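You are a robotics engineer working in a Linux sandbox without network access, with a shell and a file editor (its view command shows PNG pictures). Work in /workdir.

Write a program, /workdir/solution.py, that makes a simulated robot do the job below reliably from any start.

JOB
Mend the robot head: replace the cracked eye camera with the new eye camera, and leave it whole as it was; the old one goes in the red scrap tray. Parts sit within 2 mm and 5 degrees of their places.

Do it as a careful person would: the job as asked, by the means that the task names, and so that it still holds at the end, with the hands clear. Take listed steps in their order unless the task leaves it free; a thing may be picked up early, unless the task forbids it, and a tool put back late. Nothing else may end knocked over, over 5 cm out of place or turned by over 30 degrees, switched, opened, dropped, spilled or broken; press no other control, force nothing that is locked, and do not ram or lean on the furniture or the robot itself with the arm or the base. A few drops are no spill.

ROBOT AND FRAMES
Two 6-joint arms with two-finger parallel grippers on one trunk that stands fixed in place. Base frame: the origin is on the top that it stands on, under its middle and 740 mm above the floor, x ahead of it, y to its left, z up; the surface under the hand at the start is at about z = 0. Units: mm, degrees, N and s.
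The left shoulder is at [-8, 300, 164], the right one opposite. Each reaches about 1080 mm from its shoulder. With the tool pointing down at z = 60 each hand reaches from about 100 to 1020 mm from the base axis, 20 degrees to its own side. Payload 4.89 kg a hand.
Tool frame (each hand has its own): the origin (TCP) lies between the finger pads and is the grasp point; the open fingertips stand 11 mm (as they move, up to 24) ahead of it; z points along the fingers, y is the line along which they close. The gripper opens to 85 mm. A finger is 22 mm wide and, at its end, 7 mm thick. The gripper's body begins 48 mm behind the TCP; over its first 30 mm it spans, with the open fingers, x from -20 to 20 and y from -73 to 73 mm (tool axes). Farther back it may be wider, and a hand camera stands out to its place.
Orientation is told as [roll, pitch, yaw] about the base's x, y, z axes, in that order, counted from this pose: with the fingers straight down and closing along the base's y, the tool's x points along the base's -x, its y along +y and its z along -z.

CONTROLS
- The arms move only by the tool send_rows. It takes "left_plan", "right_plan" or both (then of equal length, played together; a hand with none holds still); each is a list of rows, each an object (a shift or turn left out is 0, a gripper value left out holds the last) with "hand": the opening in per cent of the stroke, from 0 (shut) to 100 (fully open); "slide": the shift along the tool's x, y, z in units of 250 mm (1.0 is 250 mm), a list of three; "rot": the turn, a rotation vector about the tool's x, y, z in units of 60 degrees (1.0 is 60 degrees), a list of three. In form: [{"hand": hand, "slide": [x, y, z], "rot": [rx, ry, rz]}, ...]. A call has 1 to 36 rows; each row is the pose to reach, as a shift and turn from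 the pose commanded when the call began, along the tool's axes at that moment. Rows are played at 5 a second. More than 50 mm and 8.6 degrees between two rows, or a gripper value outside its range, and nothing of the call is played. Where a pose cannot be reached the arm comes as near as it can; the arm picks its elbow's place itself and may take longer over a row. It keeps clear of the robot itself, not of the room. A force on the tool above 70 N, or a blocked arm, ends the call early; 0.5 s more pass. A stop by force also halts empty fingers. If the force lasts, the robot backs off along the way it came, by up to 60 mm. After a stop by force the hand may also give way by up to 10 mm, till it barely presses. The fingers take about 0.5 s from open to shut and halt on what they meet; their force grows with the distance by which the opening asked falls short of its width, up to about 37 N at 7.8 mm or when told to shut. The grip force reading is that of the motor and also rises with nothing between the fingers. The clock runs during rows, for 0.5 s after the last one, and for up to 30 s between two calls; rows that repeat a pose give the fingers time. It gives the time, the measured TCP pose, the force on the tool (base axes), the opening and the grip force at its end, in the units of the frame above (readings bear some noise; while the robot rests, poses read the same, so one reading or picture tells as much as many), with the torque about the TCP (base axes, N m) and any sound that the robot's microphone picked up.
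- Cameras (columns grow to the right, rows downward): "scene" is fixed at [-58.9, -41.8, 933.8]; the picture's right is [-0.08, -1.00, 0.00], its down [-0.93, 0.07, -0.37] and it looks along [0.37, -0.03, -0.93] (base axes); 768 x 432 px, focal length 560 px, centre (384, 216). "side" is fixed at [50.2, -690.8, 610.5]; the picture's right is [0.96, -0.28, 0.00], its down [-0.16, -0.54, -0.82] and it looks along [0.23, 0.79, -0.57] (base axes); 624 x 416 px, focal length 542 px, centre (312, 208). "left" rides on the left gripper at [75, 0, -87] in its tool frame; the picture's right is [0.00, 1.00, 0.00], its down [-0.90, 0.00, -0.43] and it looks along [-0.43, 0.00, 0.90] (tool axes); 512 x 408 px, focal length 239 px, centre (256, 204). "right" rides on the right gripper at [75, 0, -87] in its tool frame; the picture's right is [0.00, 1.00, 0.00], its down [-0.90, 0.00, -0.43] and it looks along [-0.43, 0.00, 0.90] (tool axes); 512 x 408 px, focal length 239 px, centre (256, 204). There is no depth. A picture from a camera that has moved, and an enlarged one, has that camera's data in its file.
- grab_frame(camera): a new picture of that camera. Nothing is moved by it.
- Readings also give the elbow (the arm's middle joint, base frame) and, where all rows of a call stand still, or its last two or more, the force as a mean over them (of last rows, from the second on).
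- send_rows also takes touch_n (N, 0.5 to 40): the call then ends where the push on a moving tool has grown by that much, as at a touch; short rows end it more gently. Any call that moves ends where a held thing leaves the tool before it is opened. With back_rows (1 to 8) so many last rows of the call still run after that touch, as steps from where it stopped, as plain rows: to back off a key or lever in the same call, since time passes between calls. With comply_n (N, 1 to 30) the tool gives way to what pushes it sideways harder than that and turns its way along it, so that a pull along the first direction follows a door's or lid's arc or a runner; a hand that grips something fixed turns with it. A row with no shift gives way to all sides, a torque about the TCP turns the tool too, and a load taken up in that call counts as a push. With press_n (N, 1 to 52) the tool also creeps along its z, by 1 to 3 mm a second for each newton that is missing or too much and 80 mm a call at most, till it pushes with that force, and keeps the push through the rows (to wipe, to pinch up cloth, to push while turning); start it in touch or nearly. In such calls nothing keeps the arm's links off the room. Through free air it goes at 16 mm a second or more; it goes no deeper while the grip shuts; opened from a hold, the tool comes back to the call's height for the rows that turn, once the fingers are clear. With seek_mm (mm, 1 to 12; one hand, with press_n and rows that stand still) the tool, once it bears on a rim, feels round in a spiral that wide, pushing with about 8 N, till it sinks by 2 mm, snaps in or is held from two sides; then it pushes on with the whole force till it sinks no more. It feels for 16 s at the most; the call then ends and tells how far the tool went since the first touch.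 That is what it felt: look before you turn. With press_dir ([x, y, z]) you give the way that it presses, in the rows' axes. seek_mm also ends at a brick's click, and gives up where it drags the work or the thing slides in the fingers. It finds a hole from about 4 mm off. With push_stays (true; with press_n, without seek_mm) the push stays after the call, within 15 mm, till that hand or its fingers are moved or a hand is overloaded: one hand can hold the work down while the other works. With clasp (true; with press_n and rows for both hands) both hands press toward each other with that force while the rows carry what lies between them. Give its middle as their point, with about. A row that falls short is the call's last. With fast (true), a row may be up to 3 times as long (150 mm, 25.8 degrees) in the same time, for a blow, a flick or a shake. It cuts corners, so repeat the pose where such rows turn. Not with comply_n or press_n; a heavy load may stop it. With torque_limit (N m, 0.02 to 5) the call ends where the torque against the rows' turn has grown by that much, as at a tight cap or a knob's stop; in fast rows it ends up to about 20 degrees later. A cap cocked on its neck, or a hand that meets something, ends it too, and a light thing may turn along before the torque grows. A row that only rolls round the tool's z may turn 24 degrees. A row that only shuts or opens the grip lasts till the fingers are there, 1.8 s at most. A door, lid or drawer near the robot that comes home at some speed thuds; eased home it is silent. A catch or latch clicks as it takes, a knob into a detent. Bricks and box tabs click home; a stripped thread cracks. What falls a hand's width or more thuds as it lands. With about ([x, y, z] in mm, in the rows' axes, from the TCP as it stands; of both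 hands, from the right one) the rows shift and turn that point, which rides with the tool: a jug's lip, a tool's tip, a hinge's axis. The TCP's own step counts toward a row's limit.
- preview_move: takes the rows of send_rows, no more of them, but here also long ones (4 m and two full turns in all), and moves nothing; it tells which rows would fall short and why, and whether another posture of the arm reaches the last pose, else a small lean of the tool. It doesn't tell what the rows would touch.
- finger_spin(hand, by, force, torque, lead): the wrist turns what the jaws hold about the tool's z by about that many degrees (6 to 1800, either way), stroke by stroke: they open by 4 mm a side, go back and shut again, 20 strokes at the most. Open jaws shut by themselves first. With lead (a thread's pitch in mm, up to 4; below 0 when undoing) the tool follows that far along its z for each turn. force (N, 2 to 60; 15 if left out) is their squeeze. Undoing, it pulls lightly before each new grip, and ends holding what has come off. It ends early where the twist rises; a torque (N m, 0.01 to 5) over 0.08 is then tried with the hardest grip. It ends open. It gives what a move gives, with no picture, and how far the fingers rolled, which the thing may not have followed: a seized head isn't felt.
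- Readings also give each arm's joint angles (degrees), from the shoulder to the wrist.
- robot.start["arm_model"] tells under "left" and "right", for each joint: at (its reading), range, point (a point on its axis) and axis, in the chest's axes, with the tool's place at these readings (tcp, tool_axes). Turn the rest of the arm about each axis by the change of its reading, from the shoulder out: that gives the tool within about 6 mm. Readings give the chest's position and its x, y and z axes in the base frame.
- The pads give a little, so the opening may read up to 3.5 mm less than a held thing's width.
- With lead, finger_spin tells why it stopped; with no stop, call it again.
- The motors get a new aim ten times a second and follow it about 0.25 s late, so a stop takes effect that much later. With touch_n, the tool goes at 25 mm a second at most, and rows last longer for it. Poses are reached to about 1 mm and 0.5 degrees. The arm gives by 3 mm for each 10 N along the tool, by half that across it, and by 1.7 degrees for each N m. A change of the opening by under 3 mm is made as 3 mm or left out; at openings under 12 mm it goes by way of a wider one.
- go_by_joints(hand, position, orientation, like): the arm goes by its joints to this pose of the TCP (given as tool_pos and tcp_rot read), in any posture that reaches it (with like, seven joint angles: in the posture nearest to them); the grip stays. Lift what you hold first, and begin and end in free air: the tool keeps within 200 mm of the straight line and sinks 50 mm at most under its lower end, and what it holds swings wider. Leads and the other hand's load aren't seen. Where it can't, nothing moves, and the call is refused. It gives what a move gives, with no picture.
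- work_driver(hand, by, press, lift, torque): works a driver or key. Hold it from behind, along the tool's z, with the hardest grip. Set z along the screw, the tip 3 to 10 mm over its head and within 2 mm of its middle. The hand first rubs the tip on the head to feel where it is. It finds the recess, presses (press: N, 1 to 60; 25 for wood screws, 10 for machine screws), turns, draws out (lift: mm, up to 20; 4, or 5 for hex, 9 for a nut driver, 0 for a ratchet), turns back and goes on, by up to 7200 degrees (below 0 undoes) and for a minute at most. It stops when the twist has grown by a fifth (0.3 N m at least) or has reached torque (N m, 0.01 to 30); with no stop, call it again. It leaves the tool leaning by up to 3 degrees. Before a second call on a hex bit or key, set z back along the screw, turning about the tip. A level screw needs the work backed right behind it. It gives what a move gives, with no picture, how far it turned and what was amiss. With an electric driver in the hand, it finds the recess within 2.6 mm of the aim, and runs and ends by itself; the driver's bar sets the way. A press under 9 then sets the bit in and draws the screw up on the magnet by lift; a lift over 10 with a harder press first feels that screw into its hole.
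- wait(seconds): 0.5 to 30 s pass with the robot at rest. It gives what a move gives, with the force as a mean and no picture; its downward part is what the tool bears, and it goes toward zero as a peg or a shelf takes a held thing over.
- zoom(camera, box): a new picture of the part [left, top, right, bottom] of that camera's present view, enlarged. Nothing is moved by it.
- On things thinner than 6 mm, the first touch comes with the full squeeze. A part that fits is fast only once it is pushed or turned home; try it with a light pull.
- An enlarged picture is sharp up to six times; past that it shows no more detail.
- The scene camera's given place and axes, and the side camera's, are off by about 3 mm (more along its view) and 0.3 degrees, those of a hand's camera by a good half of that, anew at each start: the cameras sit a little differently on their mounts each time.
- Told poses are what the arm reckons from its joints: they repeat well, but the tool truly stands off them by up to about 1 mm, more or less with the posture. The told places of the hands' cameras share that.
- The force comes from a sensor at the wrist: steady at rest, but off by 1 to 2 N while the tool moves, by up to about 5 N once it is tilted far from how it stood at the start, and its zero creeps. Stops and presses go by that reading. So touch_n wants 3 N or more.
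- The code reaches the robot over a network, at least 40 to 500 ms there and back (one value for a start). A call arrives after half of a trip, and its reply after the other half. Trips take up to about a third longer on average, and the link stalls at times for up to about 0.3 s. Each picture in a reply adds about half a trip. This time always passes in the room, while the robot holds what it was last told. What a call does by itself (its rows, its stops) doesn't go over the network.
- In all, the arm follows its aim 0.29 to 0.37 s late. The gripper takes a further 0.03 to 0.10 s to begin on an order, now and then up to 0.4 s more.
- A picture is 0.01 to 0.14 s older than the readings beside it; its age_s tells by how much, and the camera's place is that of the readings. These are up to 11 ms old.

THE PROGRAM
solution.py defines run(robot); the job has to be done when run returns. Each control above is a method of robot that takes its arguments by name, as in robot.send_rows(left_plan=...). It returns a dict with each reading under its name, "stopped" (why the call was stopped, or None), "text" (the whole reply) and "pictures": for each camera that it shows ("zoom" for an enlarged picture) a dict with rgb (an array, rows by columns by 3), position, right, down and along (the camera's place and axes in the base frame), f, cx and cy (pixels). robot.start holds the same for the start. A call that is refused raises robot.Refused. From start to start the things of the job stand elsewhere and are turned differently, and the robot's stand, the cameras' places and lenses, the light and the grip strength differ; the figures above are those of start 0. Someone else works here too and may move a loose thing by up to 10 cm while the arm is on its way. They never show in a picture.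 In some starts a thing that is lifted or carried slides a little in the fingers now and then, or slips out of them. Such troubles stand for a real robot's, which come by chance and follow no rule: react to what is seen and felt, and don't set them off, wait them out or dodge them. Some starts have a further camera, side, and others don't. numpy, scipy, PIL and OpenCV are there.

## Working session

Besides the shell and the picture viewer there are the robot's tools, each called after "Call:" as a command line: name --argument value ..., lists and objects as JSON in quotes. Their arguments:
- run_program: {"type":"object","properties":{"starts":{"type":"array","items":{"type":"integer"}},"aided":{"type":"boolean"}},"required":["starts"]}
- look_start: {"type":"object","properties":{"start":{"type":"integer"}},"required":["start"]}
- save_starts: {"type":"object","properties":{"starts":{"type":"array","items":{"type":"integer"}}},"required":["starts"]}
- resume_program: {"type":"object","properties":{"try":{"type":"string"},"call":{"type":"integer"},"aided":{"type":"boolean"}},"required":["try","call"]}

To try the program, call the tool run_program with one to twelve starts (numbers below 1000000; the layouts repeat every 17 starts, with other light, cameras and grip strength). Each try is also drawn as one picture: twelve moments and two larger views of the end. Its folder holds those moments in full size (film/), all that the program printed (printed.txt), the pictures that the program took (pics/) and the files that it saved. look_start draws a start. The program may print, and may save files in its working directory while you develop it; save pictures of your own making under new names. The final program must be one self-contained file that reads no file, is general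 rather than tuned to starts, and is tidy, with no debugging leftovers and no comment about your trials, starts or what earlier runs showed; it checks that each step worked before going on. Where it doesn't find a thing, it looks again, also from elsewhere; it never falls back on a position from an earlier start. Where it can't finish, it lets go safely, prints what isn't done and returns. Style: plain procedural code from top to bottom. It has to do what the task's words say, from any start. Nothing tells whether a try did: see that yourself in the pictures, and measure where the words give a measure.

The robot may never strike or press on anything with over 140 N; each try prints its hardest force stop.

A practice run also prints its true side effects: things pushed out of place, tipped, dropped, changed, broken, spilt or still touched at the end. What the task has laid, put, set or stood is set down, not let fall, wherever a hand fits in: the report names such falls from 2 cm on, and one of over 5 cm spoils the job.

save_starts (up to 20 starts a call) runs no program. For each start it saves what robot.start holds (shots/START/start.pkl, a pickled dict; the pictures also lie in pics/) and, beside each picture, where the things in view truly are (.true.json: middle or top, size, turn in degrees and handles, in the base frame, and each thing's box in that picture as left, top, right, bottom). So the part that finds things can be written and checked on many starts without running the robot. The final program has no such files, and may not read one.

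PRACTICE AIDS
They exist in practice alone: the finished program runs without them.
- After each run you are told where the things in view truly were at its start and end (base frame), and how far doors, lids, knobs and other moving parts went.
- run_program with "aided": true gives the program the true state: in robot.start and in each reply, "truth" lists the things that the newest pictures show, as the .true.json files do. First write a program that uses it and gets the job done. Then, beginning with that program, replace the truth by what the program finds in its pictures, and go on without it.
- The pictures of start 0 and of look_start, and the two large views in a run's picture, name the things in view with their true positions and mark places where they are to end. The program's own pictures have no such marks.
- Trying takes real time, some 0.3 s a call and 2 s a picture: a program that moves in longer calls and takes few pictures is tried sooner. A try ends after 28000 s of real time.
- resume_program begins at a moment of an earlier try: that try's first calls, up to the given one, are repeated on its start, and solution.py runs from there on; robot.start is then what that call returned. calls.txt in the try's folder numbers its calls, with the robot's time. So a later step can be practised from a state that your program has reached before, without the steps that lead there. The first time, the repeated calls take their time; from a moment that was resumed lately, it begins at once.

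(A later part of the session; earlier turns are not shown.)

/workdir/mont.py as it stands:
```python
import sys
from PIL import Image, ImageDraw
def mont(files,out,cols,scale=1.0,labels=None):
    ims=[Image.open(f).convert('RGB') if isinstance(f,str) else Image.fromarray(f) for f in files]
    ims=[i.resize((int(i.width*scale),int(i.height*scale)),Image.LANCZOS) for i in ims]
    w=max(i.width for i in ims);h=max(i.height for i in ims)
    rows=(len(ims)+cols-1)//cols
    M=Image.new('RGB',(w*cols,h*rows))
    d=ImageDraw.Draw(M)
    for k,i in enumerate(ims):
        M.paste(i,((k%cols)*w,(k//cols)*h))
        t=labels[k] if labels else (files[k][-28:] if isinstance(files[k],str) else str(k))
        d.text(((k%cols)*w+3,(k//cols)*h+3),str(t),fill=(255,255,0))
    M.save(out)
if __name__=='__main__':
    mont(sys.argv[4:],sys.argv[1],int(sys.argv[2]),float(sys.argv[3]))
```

View /workdir/m1.png

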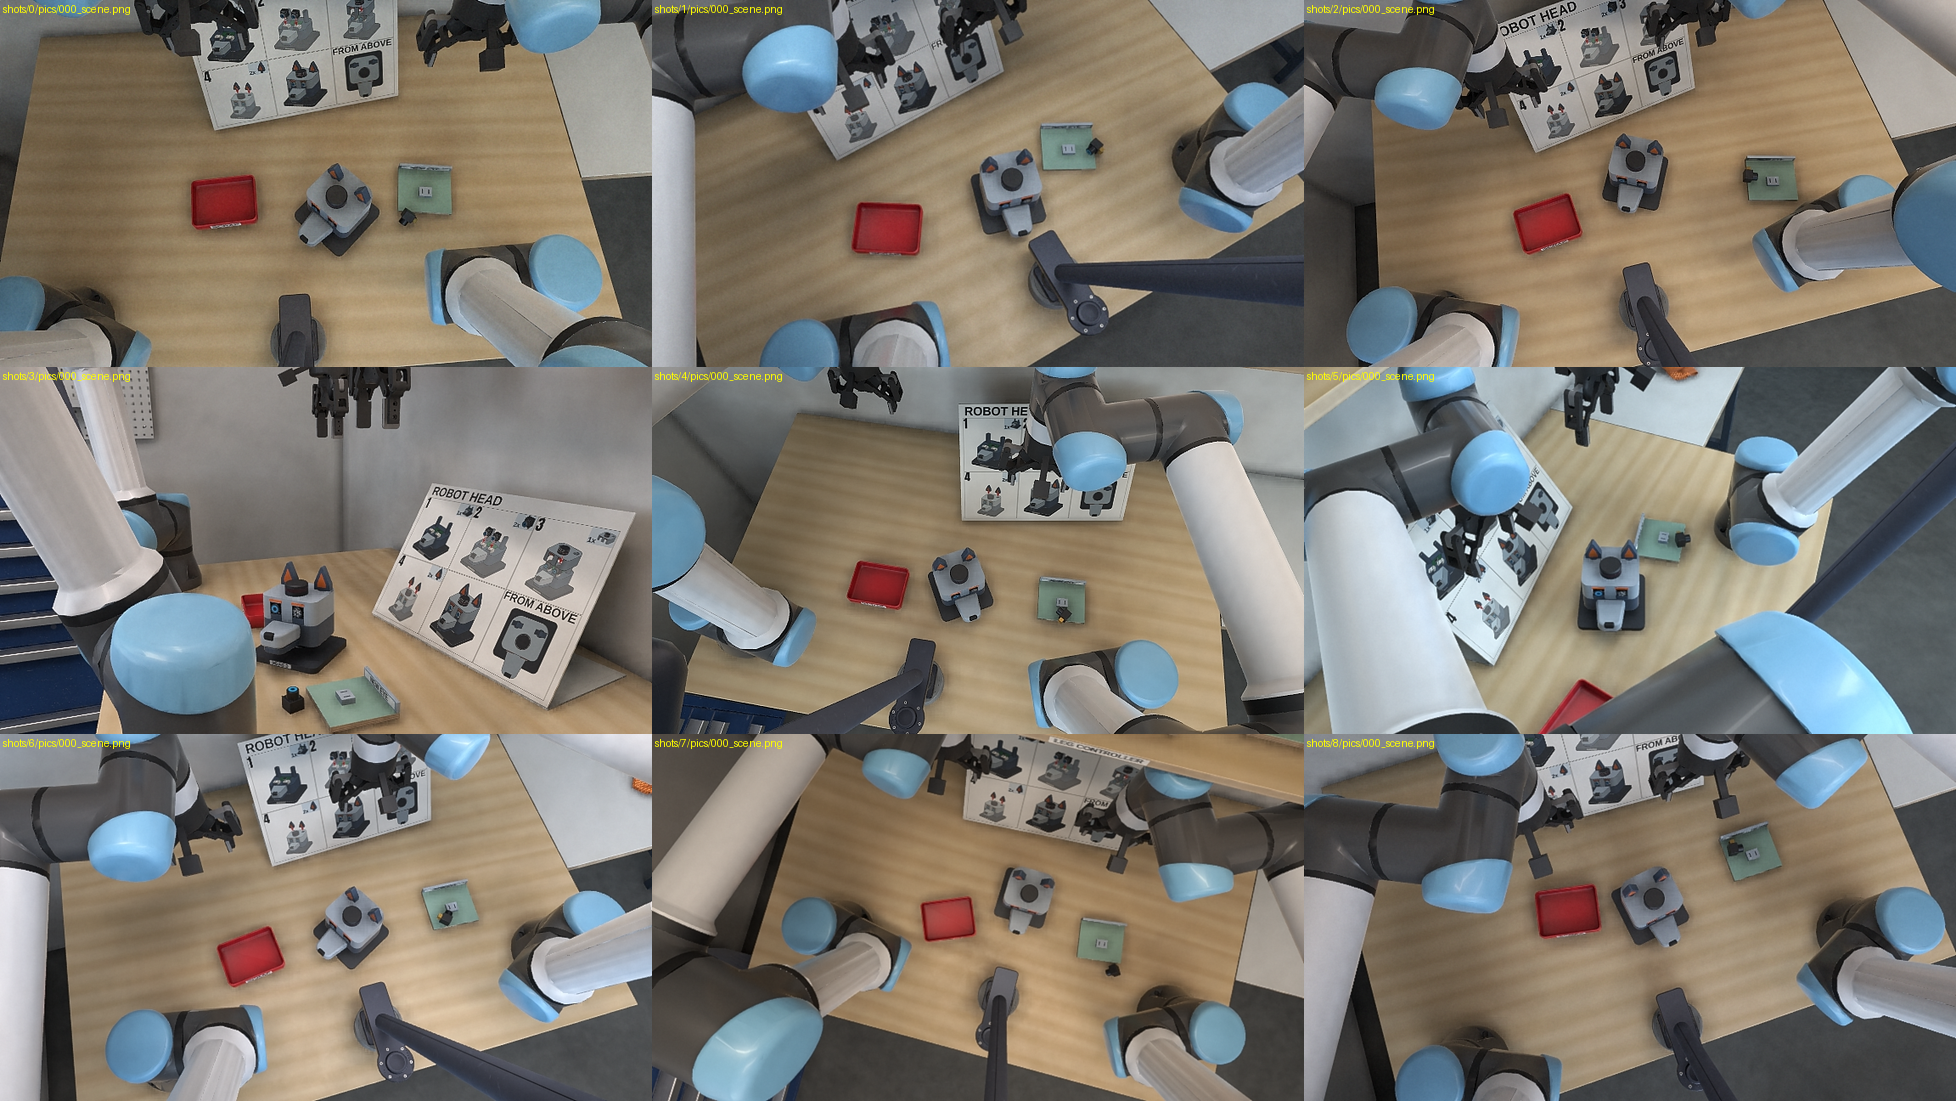

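View /workdir/m2.png

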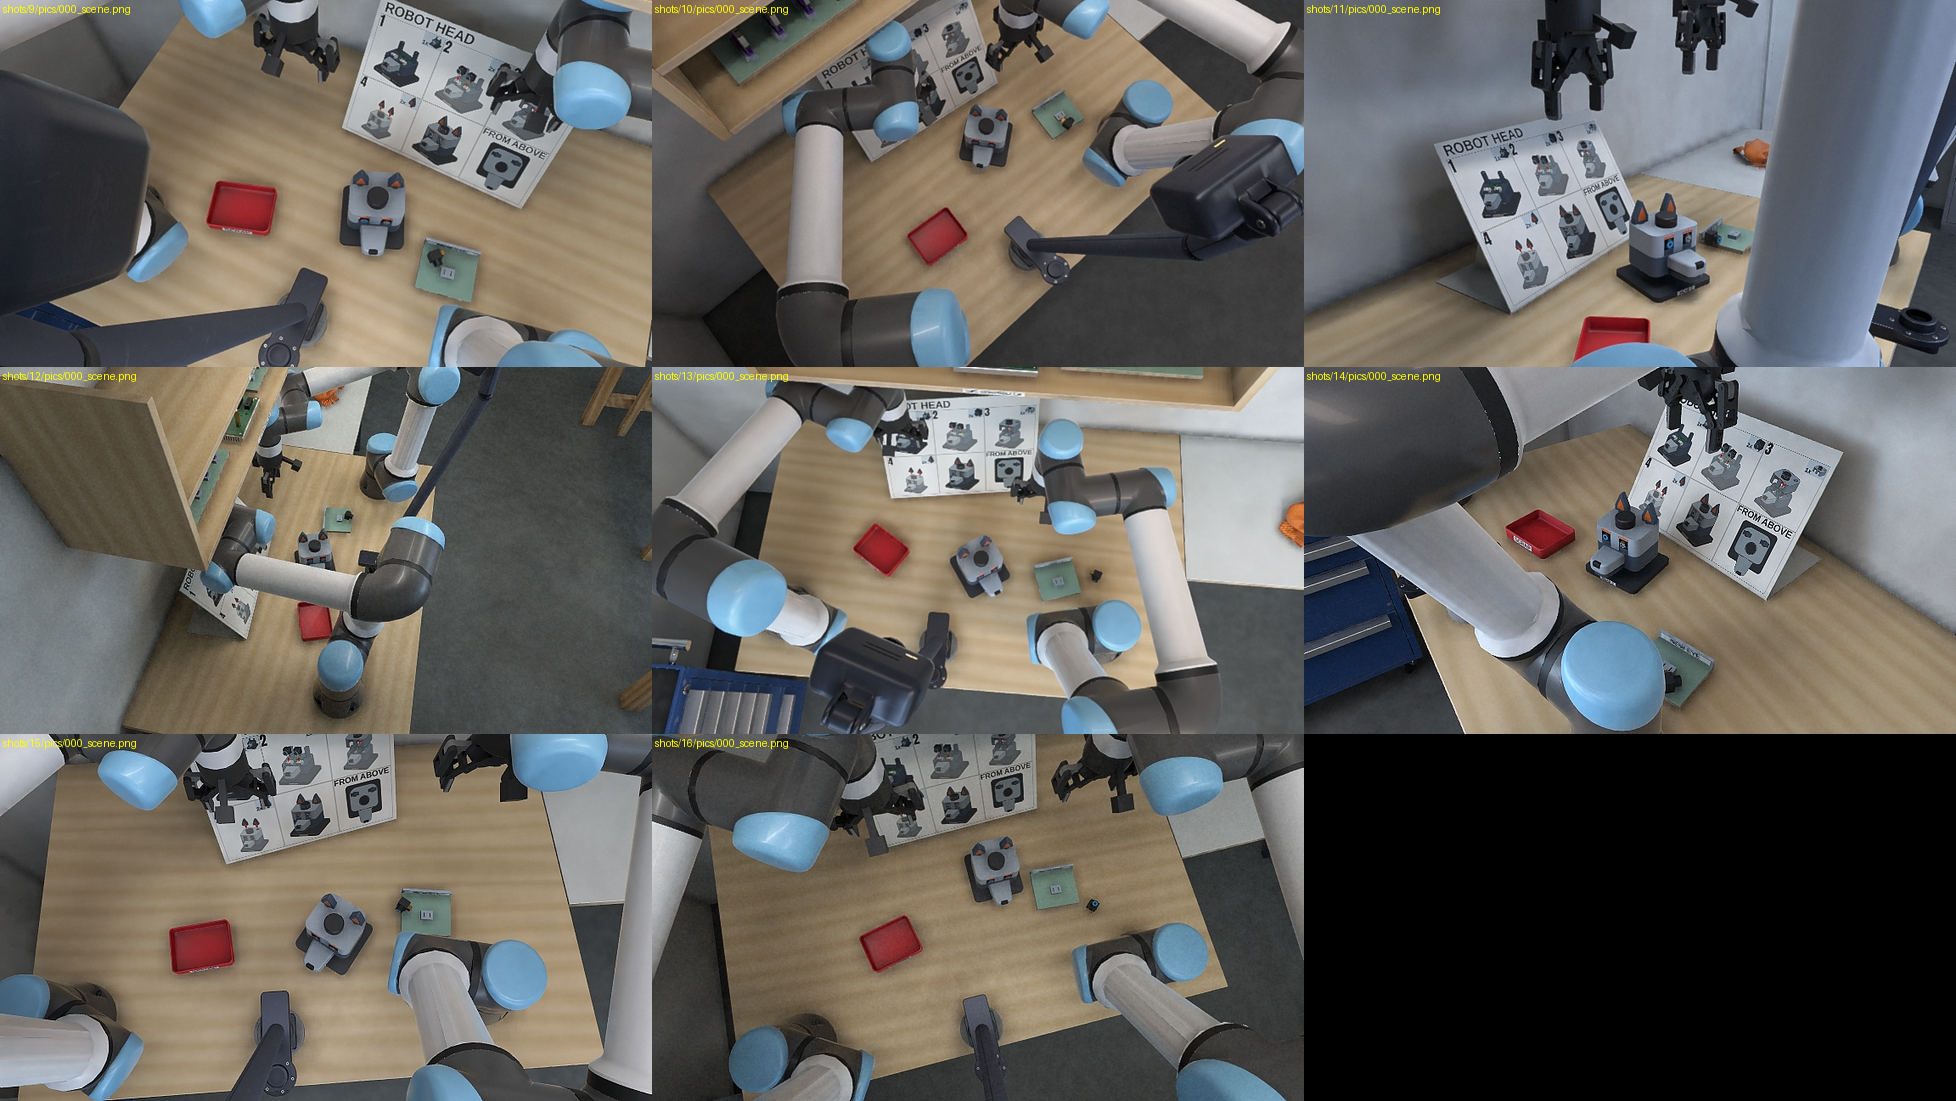

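```bash
cd /workdir; cat > solution.py <<'E'
import numpy as np, pickle
from PIL import Image
from scipy.spatial.transform import Rotation as Rot
R0=np.diag([-1.,1,-1])
def RR(roll,pitch,yaw): return Rot.from_euler('xyz',[roll,pitch,yaw],degrees=True).as_matrix()@R0
S={}
def pose(h):
    r=S['r']; return np.array(r[h+'_tool_pos'],float),RR(*r[h+'_tcp_rot'])
def move(robot,h,p,R,hand=None,step=40,**kw):
    p0,Ra=pose(h)
    d=Ra.T@(np.array(p,float)-p0); rv=Rot.from_matrix(Ra.T@R).as_rotvec(degrees=True)
    n=int(max(1,np.ceil(np.linalg.norm(d)/step),np.ceil(np.linalg.norm(rv)/8)))
    rows=[dict(slide=list(d*k/n/250),rot=list(rv*k/n/60)) for k in range(1,n+1)]
    rows+= [dict(rows[-1])]
    if hand is not None:
        for r in rows: r['hand']=hand
    S['r']=robot.send_rows(**{h+'_plan':rows},**kw)
    print(S['r']['text'],list(S['r'].get('pictures',{})),list(S['r']))
    return S['r']
def run(robot):
    S['r']=robot.start
    print(robot.start.get('truth'))
    r=robot.zoom(camera='scene',box=[440,130,760,410]); print(r['text'])
    robot.zoom(camera='scene',box=[480,150,620,290])
    robot.zoom(camera='scene',box=[590,170,730,310])
    robot.zoom(camera='scene',box=[290,220,420,370])
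    robot.zoom(camera='scene',box=[310,350,400,430])
    move(robot,'right',[380,-120,330],RR(0,-25,0))
    r=robot.grab_frame(camera='right'); print(r['text'])
    for b in ([90,20,260,150],[220,20,390,150],[90,120,260,250],[220,120,390,250]):
        robot.zoom(camera='right',box=b)
E
```

```text
(no output)
```

Call:
run_program --starts '[3]' --aided true

```text
start 3: the program ran to its end; ended at 6 s after 11 calls; force stops 0; side effects: none; picture: runs/002_start3/film.png
truly, at the start (base frame, mm): robot head middle [248.0, -67.0, 56.0], turned -45.0 degrees; skull cap middle [265.0, -51.0, 101.0], turned -45.0 degrees; eye camera middle [226.0, -60.0, 89.0], turned -45.0 degrees; eye camera middle [203.0, -220.0, 15.0], turned -163.0 degrees; pointed ear middle [257.0, -12.0, 127.0], turned -45.0 degrees; pointed ear middle [304.0, -58.0, 127.0], turned -45.0 degrees; cracked eye camera middle [256.0, -89.0, 89.0], turned -45.0 degrees; head scrap top [244.0, 135.0, 4.0], turned -94.0 degrees; red scrap tray middle [244.0, 135.0, 14.0], turned -94.0 degrees; spare eye board middle [283.0, -244.0, 14.0], turned -89.0 degrees; head leaflet middle [587.0, -121.0, 133.0], turned -78.0 degrees
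truly, at the end (base frame, mm): robot head middle [248.0, -67.0, 56.0], turned -45.0 degrees; skull cap middle [265.0, -51.0, 101.0], turned -45.0 degrees; eye camera middle [226.0, -60.0, 89.0], turned -45.0 degrees; eye camera middle [203.0, -220.0, 15.0], turned -163.0 degrees; pointed ear middle [257.0, -12.0, 127.0], turned -45.0 degrees; pointed ear middle [304.0, -58.0, 127.0], turned -45.0 degrees; cracked eye camera middle [256.0, -89.0, 89.0], turned -45.0 degrees; head scrap top [244.0, 135.0, 4.0], turned -94.0 degrees; head leaflet middle [587.0, -121.0, 133.0], turned -78.0 degrees; spare eye board middle [283.0, -244.0, 14.0], turned -89.0 degrees; red scrap tray middle [244.0, 135.0, 14.0], turned -94.0 degrees
2.0, 59.0], 'yaw': -45.0, 'tilt': 0, 'foot_top_z': [72.0, 131.0]}, {'name': 'eye camera', 'centre': [226.0, -60.0, 89.0], 'size': [24.0, 30.0, 31.0], 'yaw': -45.0, 'tilt': 0, 'foot_top_z': [73.0, 104.0]}, {'name': 'eye camera', 'centre': [203.0, -220.0, 15.0], 'size': [24.0, 30.0, 31.0], 'yaw': -163.0, 'tilt': 90, 'foot_top_z': [0.0, 30.0]}, {'name': 'pointed ear', 'centre': [257.0, -12.0, 127.0], 'size': [30.0, 13.0, 53.0], 'yaw': -45.0, 'tilt': 0, 'foot_top_z': [100.0, 154.0]}, {'name': 'pointed ear', 'centre': [304.0, -58.0, 127.0], 'size': [30.0, 13.0, 53.0], 'yaw': -45.0, 'tilt': 0, 'foot_top_z': [100.0, 154.0]}, {'name': 'cracked eye camera', 'centre': [256.0, -89.0, 89.0], 'size': [24.0, 30.0, 31.0], 'yaw': -45.0, 'tilt': 0, 'foot_top_z': [73.0, 104.0]}, {'name': 'head scrap', 'top': [244.0, 135.0, 4.0], 'size': [124.0, 94.0], 'yaw': -94.0}, {'name': 'red scrap tray', 'centre': [244.0, 135.0, 14.0], 'size': [130.0, 100.0, 28.0], 'yaw': -94.0, 'tilt': 0, 'foot_top_z': [0.0, 28.0]}, {'name': 'spare eye board', 'centre': [283.0, -244.0, 14.0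], 'size': [110.0, 100.0, 27.0], 'yaw': -89.0, 'tilt': 0, 'foot_top_z': [0.0, 27.0]}, {'name': 'head leaflet', 'centre': [587.0, -121.0, 133.0], 'size': [420.0, 193.0, 265.0], 'yaw': -78.0, 'tilt': 0, 'foot_top_z': [0.0, 265.0]}]
1.54 times; it has an f, cx and cy of its own
t: 4.0
left_tool_pos: [372.4, 108.4, 371.9]
left_tcp_rot: [0.0, 0.0, -0.1]
left_wrist_force: [-0.1, 0.1, -0.1]
left_torque: [-0.01, -0.02, -0.01]
left_finger_gap: 85.2
left_grip_force: 0.1
left_joint angles: [27.2, -9.5, 0.0, 95.0, 85.5, 90.0, 27.2]
left_elbow: [-6.1, 446.0, 582.9]
right_tool_pos: [379.5, -120.1, 330.3]
right_tcp_rot: [0.0, -25.0, -0.2]
right_wrist_force: [0.4, -1.1, 0.5]
right_torque: [0.17, 0.1, 0.02]
right_finger_gap: 85.2
right_grip_force: 0.0
right_joint angles: [33.0, -18.6, 0.0, 116.5, 119.2, 103.4, 30.7]
right_elbow: [-57.9, -488.0, 567.1]
right joints allow a turn about the tool's z of: [140.0, -200.0]
chest position: [-0.1, 0.0, 164.0]
chest axes: [[1.0, 0.0, 0.0], [0.0, 1.0, 0.0], [0.0, 0.0, 1.0]] [] ['stopped', 'text', 't', 'left_tool_pos', 'left_tcp_rot', 'left_wrist_force', 'left_torque', 'left_finger_gap', 'left_grip_force', 'left_joint angles', 'left_elbow', 'right_tool_pos', 'right_tcp_rot', 'right_wrist_force', 'right_torque', 'right_finger_gap', 'right_grip_force', 'right_joint angles', 'right_elbow', "right joints allow a turn about the tool's z of", 'chest position', 'chest axes', 'truth', 'pictures']
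taken
```

```bash
cd /workdir; ls runs/002_start3 runs/002_start3/pics; cat runs/002_start3/calls.txt; head -c 600 runs/002_start3/printed.txt; python3 -c "
from PIL import Image;import glob
for f in sorted(glob.glob('runs/002_start3/pics/*.png')): print(f,Image.open(f).size, open(f[:-4]+'.json').read())"
```

```text
runs/002_start3:
calls.txt
film
film.png
pics
printed.txt
solution.py

runs/002_start3/pics:
000_left.json
000_left.png
000_right.json
000_right.png
000_scene.json
000_scene.png
000_side.json
000_side.png
001_zoom.json
001_zoom.png
002_zoom.json
002_zoom.png
003_zoom.json
003_zoom.png
004_zoom.json
004_zoom.png
005_zoom.json
005_zoom.png
007_right.json
007_right.png
008_zoom.json
008_zoom.png
009_zoom.json
009_zoom.png
011_zoom.json
011_zoom.png
012_zoom.json
012_zoom.png
1 0.2 s zoom
2 0.6 s zoom
3 1.0 s zoom
4 1.5 s zoom
5 1.9 s zoom
6 4.0 s send_rows
7 4.3 s grab_frame
8 4.7 s zoom
9 5.2 s zoom
10 5.5 s zoom
11 6.0 s zoom
[{'name': 'robot head', 'centre': [248.0, -67.0, 56.0], 'size': [130.0, 164.0, 112.0], 'yaw': -45.0, 'tilt': 0, 'foot_top_z': [0.0, 112.0]}, {'name': 'skull cap', 'centre': [265.0, -51.0, 101.0], 'size': [104.0, 92.0, 59.0], 'yaw': -45.0, 'tilt': 0, 'foot_top_z': [72.0, 131.0]}, {'name': 'eye camera', 'centre': [226.0, -60.0, 89.0], 'size': [24.0, 30.0, 31.0], 'yaw': -45.0, 'tilt': 0, 'foot_top_z': [73.0, 104.0]}, {'name': 'eye camera', 'centre': [203.0, -220.0, 15.0], 'size': [24.0, 30.0, 31.0], 'yaw': -163.0, 'tilt': 90, 'foot_top_z': [0.0, 30.0]}, {'name': 'pointed ear', 'centre': [257.0, -runs/002_start3/pics/000_left.png (512, 408) {"position": [295.6, 107.9, 458.5], "right": [0.0005, 1.0, -0.0001], "down": [0.9024, -0.0004, 0.4309], "along": [0.4309, -0.0003, -0.9024], "f": 239.0, "cx": 256.0, "cy": 204.0, "age_s": 0.046}
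runs/002_start3/pics/000_right.png (512, 408) {"position": [262.6, -191.7, 480.8], "right": [0.0002, 1.0, 0.0011], "down": [0.9026, -0.0007, 0.4306], "along": [0.4306, 0.0009, -0.9026], "f": 239.0, "cx": 256.0, "cy": 204.0, "age_s": 0.046}
runs/002_start3/pics/000_scene.png (768, 432) {"position": [46.6, -844.7, 390.4], "right": [0.9493, -0.3143, 0.0], "down": [-0.0777, -0.2346, -0.969], "along": [0.3045, 0.9199, -0.2471], "f": 593.5, "cx": 384.0, "cy": 216.0, "age_s": 0.042}
runs/002_start3/pics/000_side.png (624, 416) {"position": [-202.0, 237.9, 865.6], "right": [-0.5559, -0.8312, 0.0], "down": [-0.6429, 0.4299, -0.6339], "along": [0.5269, -0.3524, -0.7734], "f": 571.5, "cx": 312.0, "cy": 208.0, "age_s": 0.024}
runs/002_start3/pics/001_zoom.png (768, 432) {"position": [46.6, -844.7, 390.4], "right": [0.9493, -0.3143, 0.0], "down": [-0.0777, -0.2346, -0.969], "along": [0.3045, 0.9199, -0.2471], "f": 915.6, "cx": 175.5, "cy": 132.7, "age_s": 0.044}
runs/002_start3/pics/002_zoom.png (768, 432) {"position": [46.6, -844.7, 390.4], "right": [0.9493, -0.3143, 0.0], "down": [-0.0777, -0.2346, -0.969], "along": [0.3045, 0.9199, -0.2471], "f": 1831.2, "cx": -128.2, "cy": 203.7, "age_s": 0.04}
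runs/002_start3/pics/003_zoom.png (768, 432) {"position": [46.6, -844.7, 390.4], "right": [0.9493, -0.3143, 0.0], "down": [-0.0777, -0.2346, -0.969], "along": [0.3045, 0.9199, -0.2471], "f": 1831.2, "cx": -416.9, "cy": 141.9, "age_s": 0.026}
runs/002_start3/pics/004_zoom.png (768, 432) {"position": [46.6, -844.7, 390.4], "right": [0.9493, -0.3143, 0.0], "down": [-0.0777, -0.2346, -0.969], "along": [0.3045, 0.9199, -0.2471], "f": 1709.2, "cx": 467.5, "cy": -11.5, "age_s": 0.041}
runs/002_start3/pics/005_zoom.png (768, 432) {"position": [46.6, -844.7, 390.4], "right": [0.9493, -0.3143, 0.0], "down": [-0.0777, -0.2346, -0.969], "along": [0.3045, 0.9199, -0.2471], "f": 3204.7, "cx": 540.6, "cy": -723.6, "age_s": 0.027}
runs/002_start3/pics/007_right.png (512, 408) {"position": [274.4, -119.3, 377.6], "right": [0.0033, 1.0, -0.0005], "down": [0.6348, -0.0018, 0.7727], "along": [0.7727, -0.0028, -0.6348], "f": 239.0, "cx": 256.0, "cy": 204.0, "age_s": 0.048}
runs/002_start3/pics/008_zoom.png (512, 408) {"position": [274.4, -119.3, 377.6], "right": [0.0032, 1.0, -0.0003], "down": [0.6349, -0.0018, 0.7726], "along": [0.7726, -0.0027, -0.6349], "f": 719.9, "cx": 500.0, "cy": 562.4, "age_s": 0.02}
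runs/002_start3/pics/009_zoom.png (512, 408) {"position": [274.5, -119.3, 377.6], "right": [0.0033, 1.0, -0.0004], "down": [0.6349, -0.0018, 0.7726], "along": [0.7725, -0.0028, -0.6349], "f": 719.9, "cx": 108.4, "cy": 562.4, "age_s": 0.049}
runs/002_start3/pics/011_zoom.png (512, 408) {"position": [274.5, -119.3, 377.6], "right": [0.0033, 1.0, -0.0004], "down": [0.635, -0.0018, 0.7725], "along": [0.7725, -0.0028, -0.635], "f": 719.9, "cx": 500.0, "cy": 261.2, "age_s": 0.048}
runs/002_start3/pics/012_zoom.png (512, 408) {"position": [274.5, -119.3, 377.6], "right": [0.0033, 1.0, -0.0004], "down": [0.635, -0.0018, 0.7725], "along": [0.7725, -0.0028, -0.635], "f": 719.9, "cx": 108.4, "cy": 261.2, "age_s": 0.043}
```

```bash
cd /workdir; P=runs/002_start3/pics; python3 mont.py m1.png 2 1.0 $P/00{2,3,4,5}_zoom.png; python3 - <<'E'
from mont import mont
from PIL import Image
import numpy as np
P='runs/002_start3/pics/'
mont([np.array(Image.open(P+f).convert('RGB'))[::-1,::-1].copy() for f in ['012_zoom.png','011_zoom.png','009_zoom.png','008_zoom.png']],'m2.png',2,1.3)
E
```

```text
(no output)
```

View /workdir/m1.png

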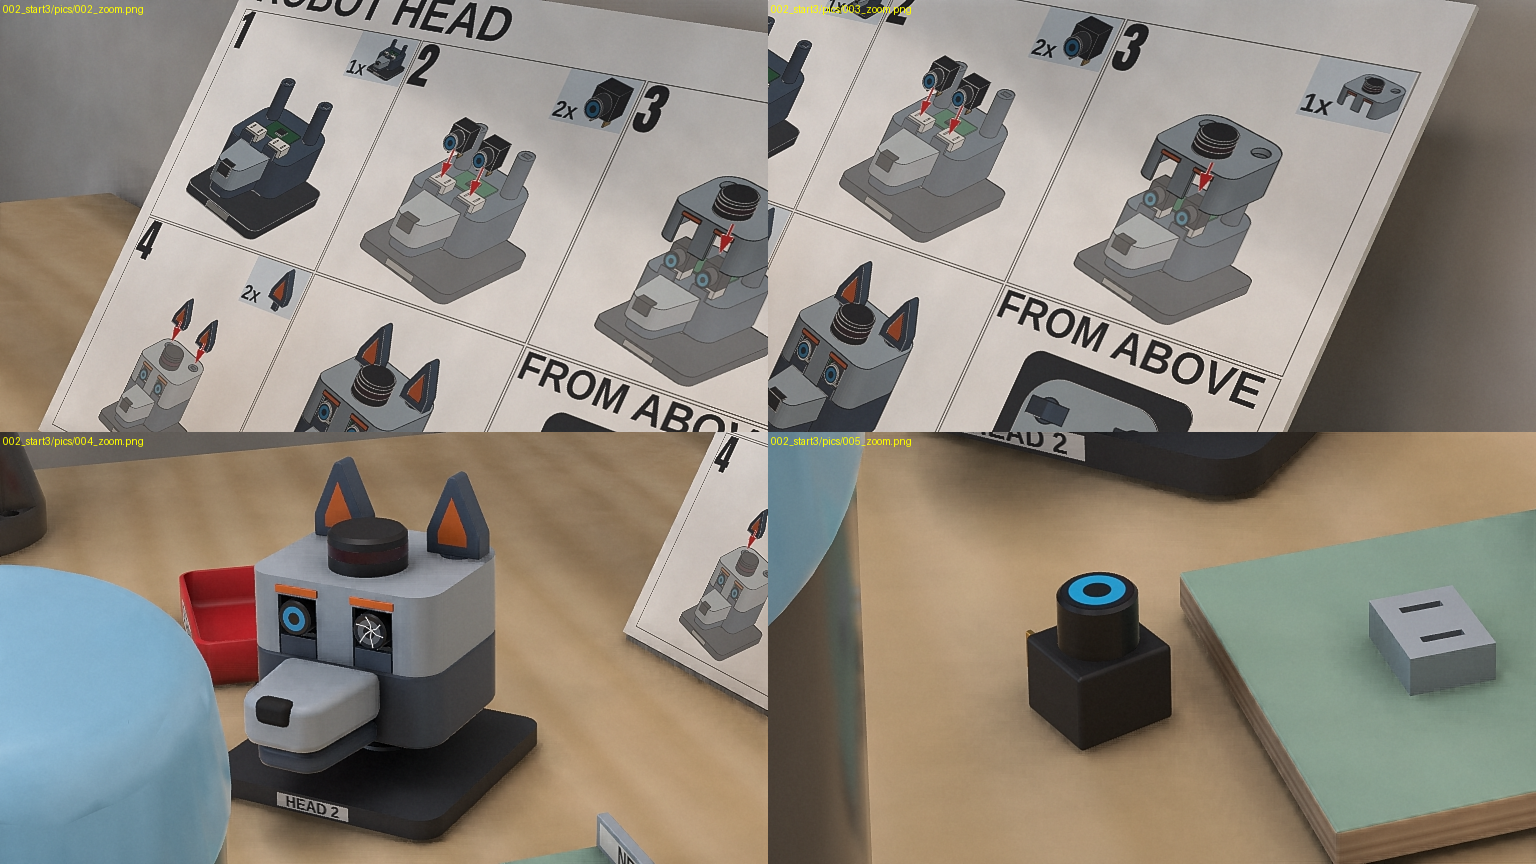

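View /workdir/m2.png

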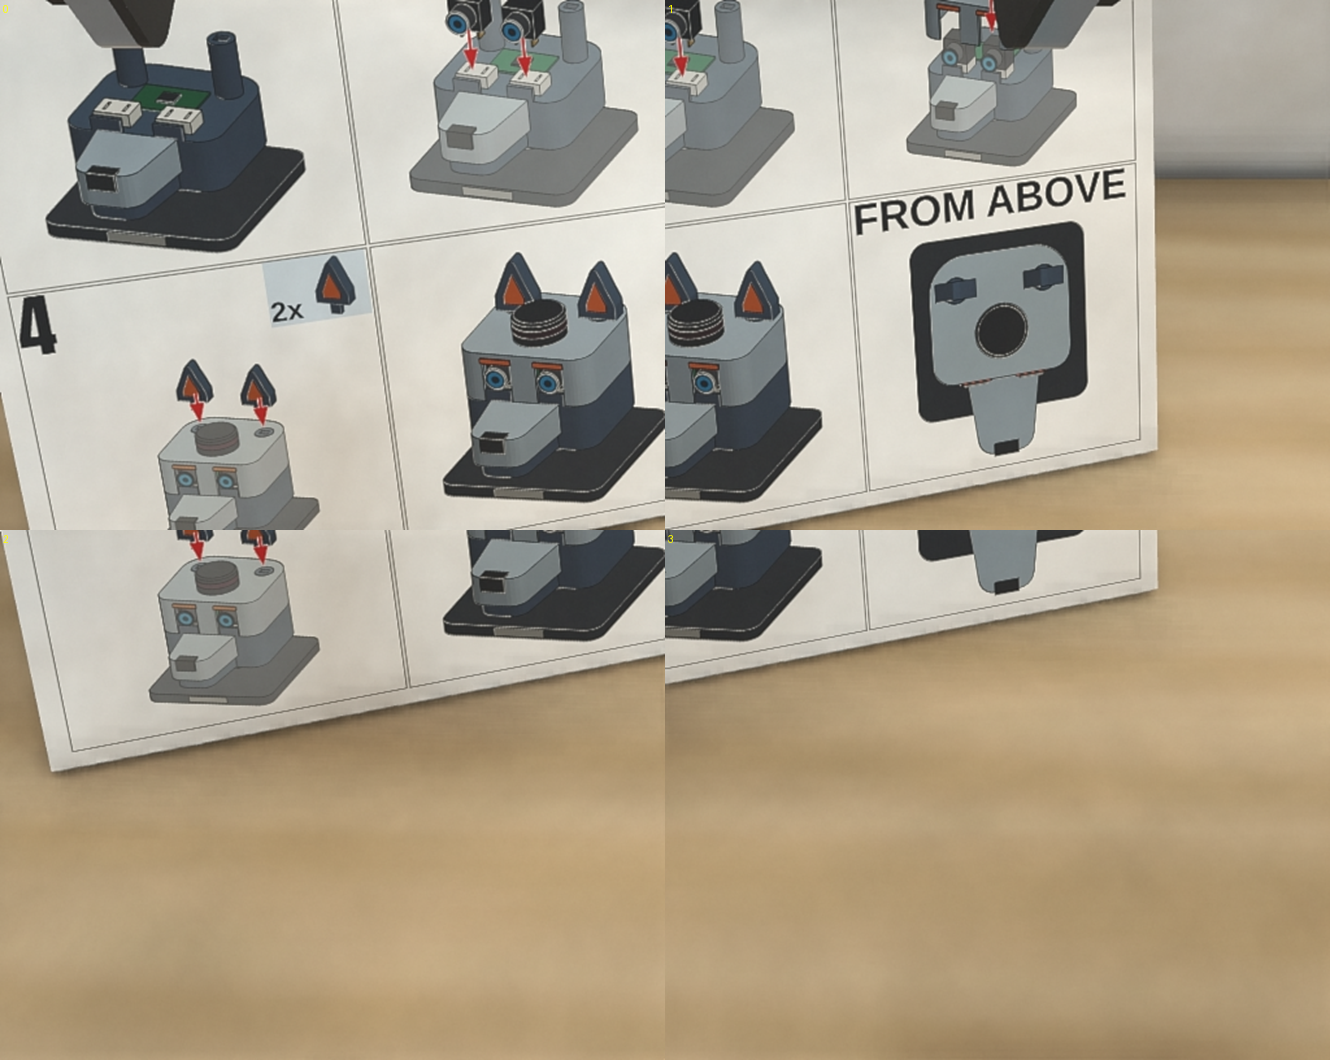

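```bash
cd /workdir
cat > devlib.py <<'E'
import numpy as np, pickle
from scipy.spatial.transform import Rotation as Rot
R0=np.diag([-1.,1,-1])
def RR(roll,pitch,yaw): return Rot.from_euler('xyz',[roll,pitch,yaw],degrees=True).as_matrix()@R0
def Rz(a): return Rot.from_euler('z',a,degrees=True).as_matrix()
def Rx(a): return Rot.from_euler('x',a,degrees=True).as_matrix()
def Ry(a): return Rot.from_euler('y',a,degrees=True).as_matrix()
S={'log':[],'cmd':{}}
def pose(h):
    r=S['r']; return np.array(r[h+'_tool_pos'],float),RR(*r[h+'_tcp_rot'])
def init(robot):
    S['robot']=robot; S['r']=robot.start
    for h in('left','right'): S['cmd'][h]=pose(h)
def brief(h,tag=''):
    r=S['r']
    print(tag,'t',r['t'],h,r[h+'_tool_pos'],r[h+'_tcp_rot'],'cmd',np.round(S['cmd'][h][0],1),'F',r[h+'_wrist_force'],'T',r[h+'_torque'],'gap',r[h+'_finger_gap'],r[h+'_grip_force'],'stop',r['stopped'],
      [l for l in r['text'].split('\n') if not l.startswith(('left_','right_','t:','chest','left j','right j'))])
def move(h,p,R=None,hand=None,step=40,hold=1,tag='',**kw):
    p0,Ra=S['cmd'][h]
    if R is None: R=Ra
    p=np.array(p,float)
    d=Ra.T@(p-p0); rv=Rot.from_matrix(Ra.T@R).as_rotvec(degrees=True)
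    n=int(max(1,np.ceil(np.linalg.norm(d)/step),np.ceil(np.linalg.norm(rv)/8)))
    rows=[dict(slide=list(d*k/n/250),rot=list(rv*k/n/60)) for k in range(1,n+1)]
    rows+= [dict(rows[-1]) for _ in range(hold)]
    if hand is not None:
        for r in rows: r['hand']=hand
    S['r']=S['robot'].send_rows(**{h+'_plan':rows},**kw)
    S['cmd'][h]=(p,R) if not (S['r']['stopped'] or 'press_n' in kw) else pose(h)
    brief(h,tag)
    return S['r']
def grip(h,mm,tag='grip'):
    return move(h,S['cmd'][h][0],hand=mm/85*100,hold=3,tag=tag)
CAMP=np.array([75.,0,-87]); CAMZ=np.array([-0.4305,0,0.9026])
def look(h,target,R,dist,**kw):
    move(h,np.array(target)-R@(CAMP+CAMZ*dist),R,**kw)
def proj(c,P):
    d=np.asarray(P,float)-c['position']; z=d@c['along']
    return np.stack([c['cx']+c['f']*(d@c['right'])/z,c['cy']+c['f']*(d@c['down'])/z],-1)
def shot(h,target=None,size=None,tag=''):
    robot=S['robot']
    if target is None: r=robot.grab_frame(camera=h); pic=r['pictures'][h]
    else:
        p,R=pose(h); q=R.T@(np.array(target)-p)-CAMP
        z=q@CAMZ; u=256+239*q[1]/z; v=204+239*(q@np.array([-0.9026,0,-0.4305]))/z
        hh=max(34,239*size/z/2); w=hh*512/408
        u=np.clip(u,w,512-w); v=np.clip(v,hh,408-hh)
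        r=robot.zoom(camera=h,box=[int(u-w),int(v-hh),int(u+w),int(v+hh)]); pic=r['pictures']['zoom']
    S['log'].append(dict(tag=tag,h=h,pic=pic,read={k:v for k,v in S['r'].items() if k!='pictures'},cmd=dict(S['cmd']),truth=r.get('truth'),keys=list(r)))
    return pic
def truth(name,r=None):
    return [t for t in (r or S['r'])['truth'] if t['name']==name]
def save(): pickle.dump(S['log'],open('log.pkl','wb'))
E
cat > ex1.py <<'E'
def run(robot):
    init(robot)
    c=truth('skull cap')[0]; th=c['yaw']; O=np.array(c['centre'][:2]+[0.]); H=Rz(th)
    W=lambda x,y,z: O+H@np.array([x,y,z],float)
    move('left',[300,330,330])
    h='right'
    try:
        for yaw,pitch in [(90,25.5),(90,0),(90,-25),(130,0),(180,0),(180,-30),(45,0),(0,0),(0,-30),(-45,0)]:
            R=Rz(th+yaw)@RR(0,pitch,0)
            move(h,np.r_[S['cmd'][h][0][:2],max(260,S['cmd'][h][0][2])],hold=0)
            tp=W(0,-10,100)-R@(CAMP+CAMZ*240)
            move(h,np.r_[tp[:2],max(260,tp[2])],R,hold=0)
            move(h,tp,R,hold=2)
            shot(h,W(0,-15,75),190,tag=f'head {yaw} {pitch}')
            shot(h,W(0,0,115),110,tag=f'headz {yaw} {pitch}')
    finally: save()
E
cat devlib.py ex1.py > solution.py
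```

```text
(no output)
```

Call:
run_program --starts '[8]' --aided true

```text
start 8: the program ran to its end; ended at 55 s after 51 calls; force stops 0; side effects: none; picture: runs/003_start8/film.png
truly, at the start (base frame, mm): robot head middle [235.0, -32.0, 56.0], turned -82.0 degrees; skull cap middle [258.0, -29.0, 101.0], turned -82.0 degrees; eye camera middle [221.0, -12.0, 89.0], turned -82.0 degrees; eye camera middle [313.0, -244.0, 23.0], turned -96.0 degrees; pointed ear middle [275.0, 7.0, 127.0], turned -82.0 degrees; pointed ear middle [284.0, -58.0, 127.0], turned -82.0 degrees; cracked eye camera middle [227.0, -54.0, 89.0], turned -82.0 degrees; head scrap top [295.0, 139.0, 4.0], turned -101.0 degrees; red scrap tray middle [295.0, 139.0, 14.0], turned -101.0 degrees; head leaflet middle [582.0, -29.0, 133.0], turned -93.0 degrees; spare eye board middle [295.0, -276.0, 14.0], turned -90.0 degrees
truly, at the end (base frame, mm): robot head middle [235.0, -32.0, 56.0], turned -82.0 degrees; skull cap middle [258.0, -29.0, 101.0], turned -82.0 degrees; eye camera middle [221.0, -12.0, 89.0], turned -82.0 degrees; eye camera middle [313.0, -244.0, 23.0], turned -96.0 degrees; pointed ear middle [275.0, 7.0, 127.0], turned -82.0 degrees; pointed ear middle [284.0, -58.0, 127.0], turned -82.0 degrees; cracked eye camera middle [227.0, -54.0, 89.0], turned -82.0 degrees; head scrap top [295.0, 139.0, 4.0], turned -101.0 degrees; red scrap tray middle [295.0, 139.0, 14.0], turned -101.0 degrees; head leaflet middle [582.0, -29.0, 133.0], turned -93.0 degrees; spare eye board middle [295.0, -276.0, 14.0], turned -90.0 degrees
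 None []
 t 25.0 right [251.8, -58.7, 259.8] [0.3, 0.0, 98.0] cmd [252.  -58.4 260. ] F [0.0, 0.0, -0.3] T [-0.01, 0.01, 0.02] gap 85.1 0.1 stop None []
 t 26.4 right [252.0, -58.4, 229.5] [0.3, 0.1, 97.9] cmd [252.  -58.4 229.6] F [-0.1, -0.9, 0.6] T [0.13, -0.01, 0.03] gap 85.1 0.0 stop None []
 t 28.1 right [252.0, -58.4, 260.3] [0.1, -0.1, 97.9] cmd [252.  -58.4 260. ] F [0.8, 0.2, -1.0] T [-0.02, 0.1, -0.01] gap 85.1 0.0 stop None []
 t 29.8 right [260.7, -119.0, 260.0] [-0.2, -30.1, 98.2] cmd [ 260.5 -118.9  260. ] F [0.5, -0.9, -1.0] T [0.15, 0.07, -0.01] gap 85.1 0.0 stop None []
 t 31.4 right [260.3, -119.4, 197.7] [-0.1, -29.9, 98.2] cmd [ 260.5 -118.9  198.1] F [0.6, -1.1, -0.5] T [0.15, 0.09, 0.01] gap 85.1 0.0 stop None []
 t 33.2 right [260.5, -118.9, 260.1] [-0.2, -29.9, 98.2] cmd [ 260.5 -118.9  260. ] F [1.3, -0.9, -1.7] T [0.2, 0.18, 0.07] gap 85.1 0.0 stop None []
 t 37.7 right [225.3, -14.0, 259.9] [-0.2, -0.1, -37.0] cmd [225.5 -13.3 260. ] F [1.3, -0.2, 0.1] T [0.02, 0.16, 0.01] gap 85.1 0.1 stop None []
 t 39.1 right [225.6, -13.5, 229.5] [-0.2, -0.1, -36.9] cmd [225.5 -13.3 229.6] F [0.3, -0.8, 0.6] T [0.11, 0.03, 0.02] gap 85.1 0.1 stop None []
 t 40.8 right [225.7, -13.2, 260.2] [-0.1, -0.1, -36.9] cmd [225.5 -13.3 260. ] F [-0.2, 0.7, -0.5] T [-0.1, -0.03, 0.02] gap 85.1 0.1 stop None []
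 t 42.8 right [243.8, -2.7, 260.4] [-0.2, 0.0, -81.9] cmd [244.2  -2.3 260. ] F [0.2, -0.3, 0.2] T [0.02, 0.04, 0.02] gap 85.1 0.0 stop None []
 t 44.2 right [244.0, -2.6, 229.8] [-0.1, 0.0, -81.8] cmd [244.2  -2.3 229.6] F [-0.2, -0.5, 0.0] T [0.07, -0.03, 0.03] gap 85.1 0.0 stop None []
 t 45.8 right [243.7, -2.7, 260.0] [-0.1, 0.0, -81.8] cmd [244.2  -2.3 260. ] F [0.6, -0.1, -0.5] T [0.01, 0.06, 0.0] gap 85.1 0.1 stop None []
 t 47.5 right [235.6, 58.1, 260.8] [-0.1, -30.0, -81.8] cmd [235.7  58.1 260. ] F [-0.4, 0.8, 1.8] T [0.04, -0.03, 0.05] gap 85.1 0.0 stop None []
 t 49.1 right [235.9, 57.9, 198.5] [0.0, -29.9, -81.8] cmd [235.7  58.1 198.1] F [-0.3, 0.4, 1.0] T [0.05, -0.03, 0.04] gap 85.1 0.1 stop None []
 t 50.9 right [235.9, 57.8, 260.6] [0.0, -29.8, -81.8] cmd [235.7  58.1 260. ] F [0.2, 0.9, 1.0] T [-0.02, 0.06, 0.0] gap 85.1 0.1 stop None []
 t 53.1 right [264.7, -7.5, 259.9] [-0.1, 0.0, -127.0] cmd [265.1  -7.8 260. ] F [-0.1, -0.7, 0.0] T [0.12, -0.01, -0.01] gap 85.1 0.1 stop None []
 t 54.6 right [264.8, -7.9, 229.6] [-0.1, 0.1, -127.0] cmd [265.1  -7.8 229.6] F [0.8, -0.4, 0.3] T [0.04, 0.12, 0.01] gap 85.1 0.1 stop None []
```

```bash
cd /workdir; python3 - <<'E'
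import pickle,numpy as np
from devlib import *
from mont import mont
L=pickle.load(open('runs/003_start8/log.pkl','rb'))
print(L[0]['keys'])
for e in L[::2]:
    h=e['h'];c=e['pic'];p=np.array(e['read'][h+'_tool_pos']);R=RR(*e['read'][h+'_tcp_rot'])
    C=np.stack([c['right'],c['down'],c['along']],1)
    pc,Rc=e['cmd'][h]
    Cn=np.array([[0,1,0],[-0.9026,0,-0.4305],[-0.4305,0,0.9026]]).T
    print(e['tag'],np.round(R.T@(c['position']-p),2),np.round(Rot.from_matrix(R.T@C@Cn.T).as_rotvec(degrees=True),2),'| cmd',np.round(Rc.T@(c['position']-pc),2),np.round(Rot.from_matrix(Rc.T@C@Cn.T).as_rotvec(degrees=True),2),c['f'])
mont([L[i]['pic']['rgb'] for i in (0,4,6,10,16,18)],'m1.png',3,1.2,[L[i]['tag'] for i in (0,4,6,10,16,18)])
E
```

```text
['stopped', 'text', '2.37 times; it has an f, cx and cy of its own', 'truth', 'pictures']
head 90 25.5 [ 75.22   0.11 -87.54] [-0.04 -0.06  0.12] | cmd [ 7.516e+01  8.000e-02 -8.759e+01] [-0.1  -0.06  0.03] 567.0
head 90 0 [ 75.35   0.4  -87.47] [ 0.03 -0.07  0.12] | cmd [ 7.497e+01  7.000e-02 -8.788e+01] [0.03 0.03 0.02] 557.2
head 90 -25 [ 75.36   0.43 -87.55] [ 0.05 -0.05  0.08] | cmd [ 7.484e+01 -1.000e-02 -8.785e+01] [-0.21 -0.05  0.17] 541.5
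head 130 0 [ 75.06   0.23 -87.57] [ 0.05 -0.    0.09] | cmd [ 75.14  -0.18 -88.18] [ 0.05  0.1  -0.01] 560.4
head 180 0 [ 74.91   0.13 -87.77] [ 0.11 -0.01  0.04] | cmd [ 74.71  -0.16 -87.78] [-0.19  0.09  0.14] 563.7
head 180 -30 [ 7.495e+01  2.000e-02 -8.728e+01] [ 0.17 -0.    0.  ] | cmd [ 75.43   0.1  -87.32] [ 0.17  0.1  -0.17] 546.3
head 45 0 [ 75.35   0.16 -87.33] [-0.08 -0.08  0.1 ] | cmd [ 75.31   0.28 -87.08] [ 0.12 -0.18 -0.  ] 560.4
head 0 0 [ 75.39  -0.3  -87.6 ] [-0.05 -0.02  0.08] | cmd [ 75.16  -0.6  -87.78] [ 0.05 -0.02 -0.12] 563.7
head 0 -30 [ 75.16  -0.09 -87.4 ] [ 0.02 -0.01  0.17] | cmd [ 74.63  -0.26 -87.78] [-0.08  0.09 -0.  ] 546.3
head -45 0 [ 75.21  -0.24 -87.37] [-0.08  0.05  0.12] | cmd [ 74.75  -0.29 -87.48] [0.02 0.15 0.12] 566.6
```

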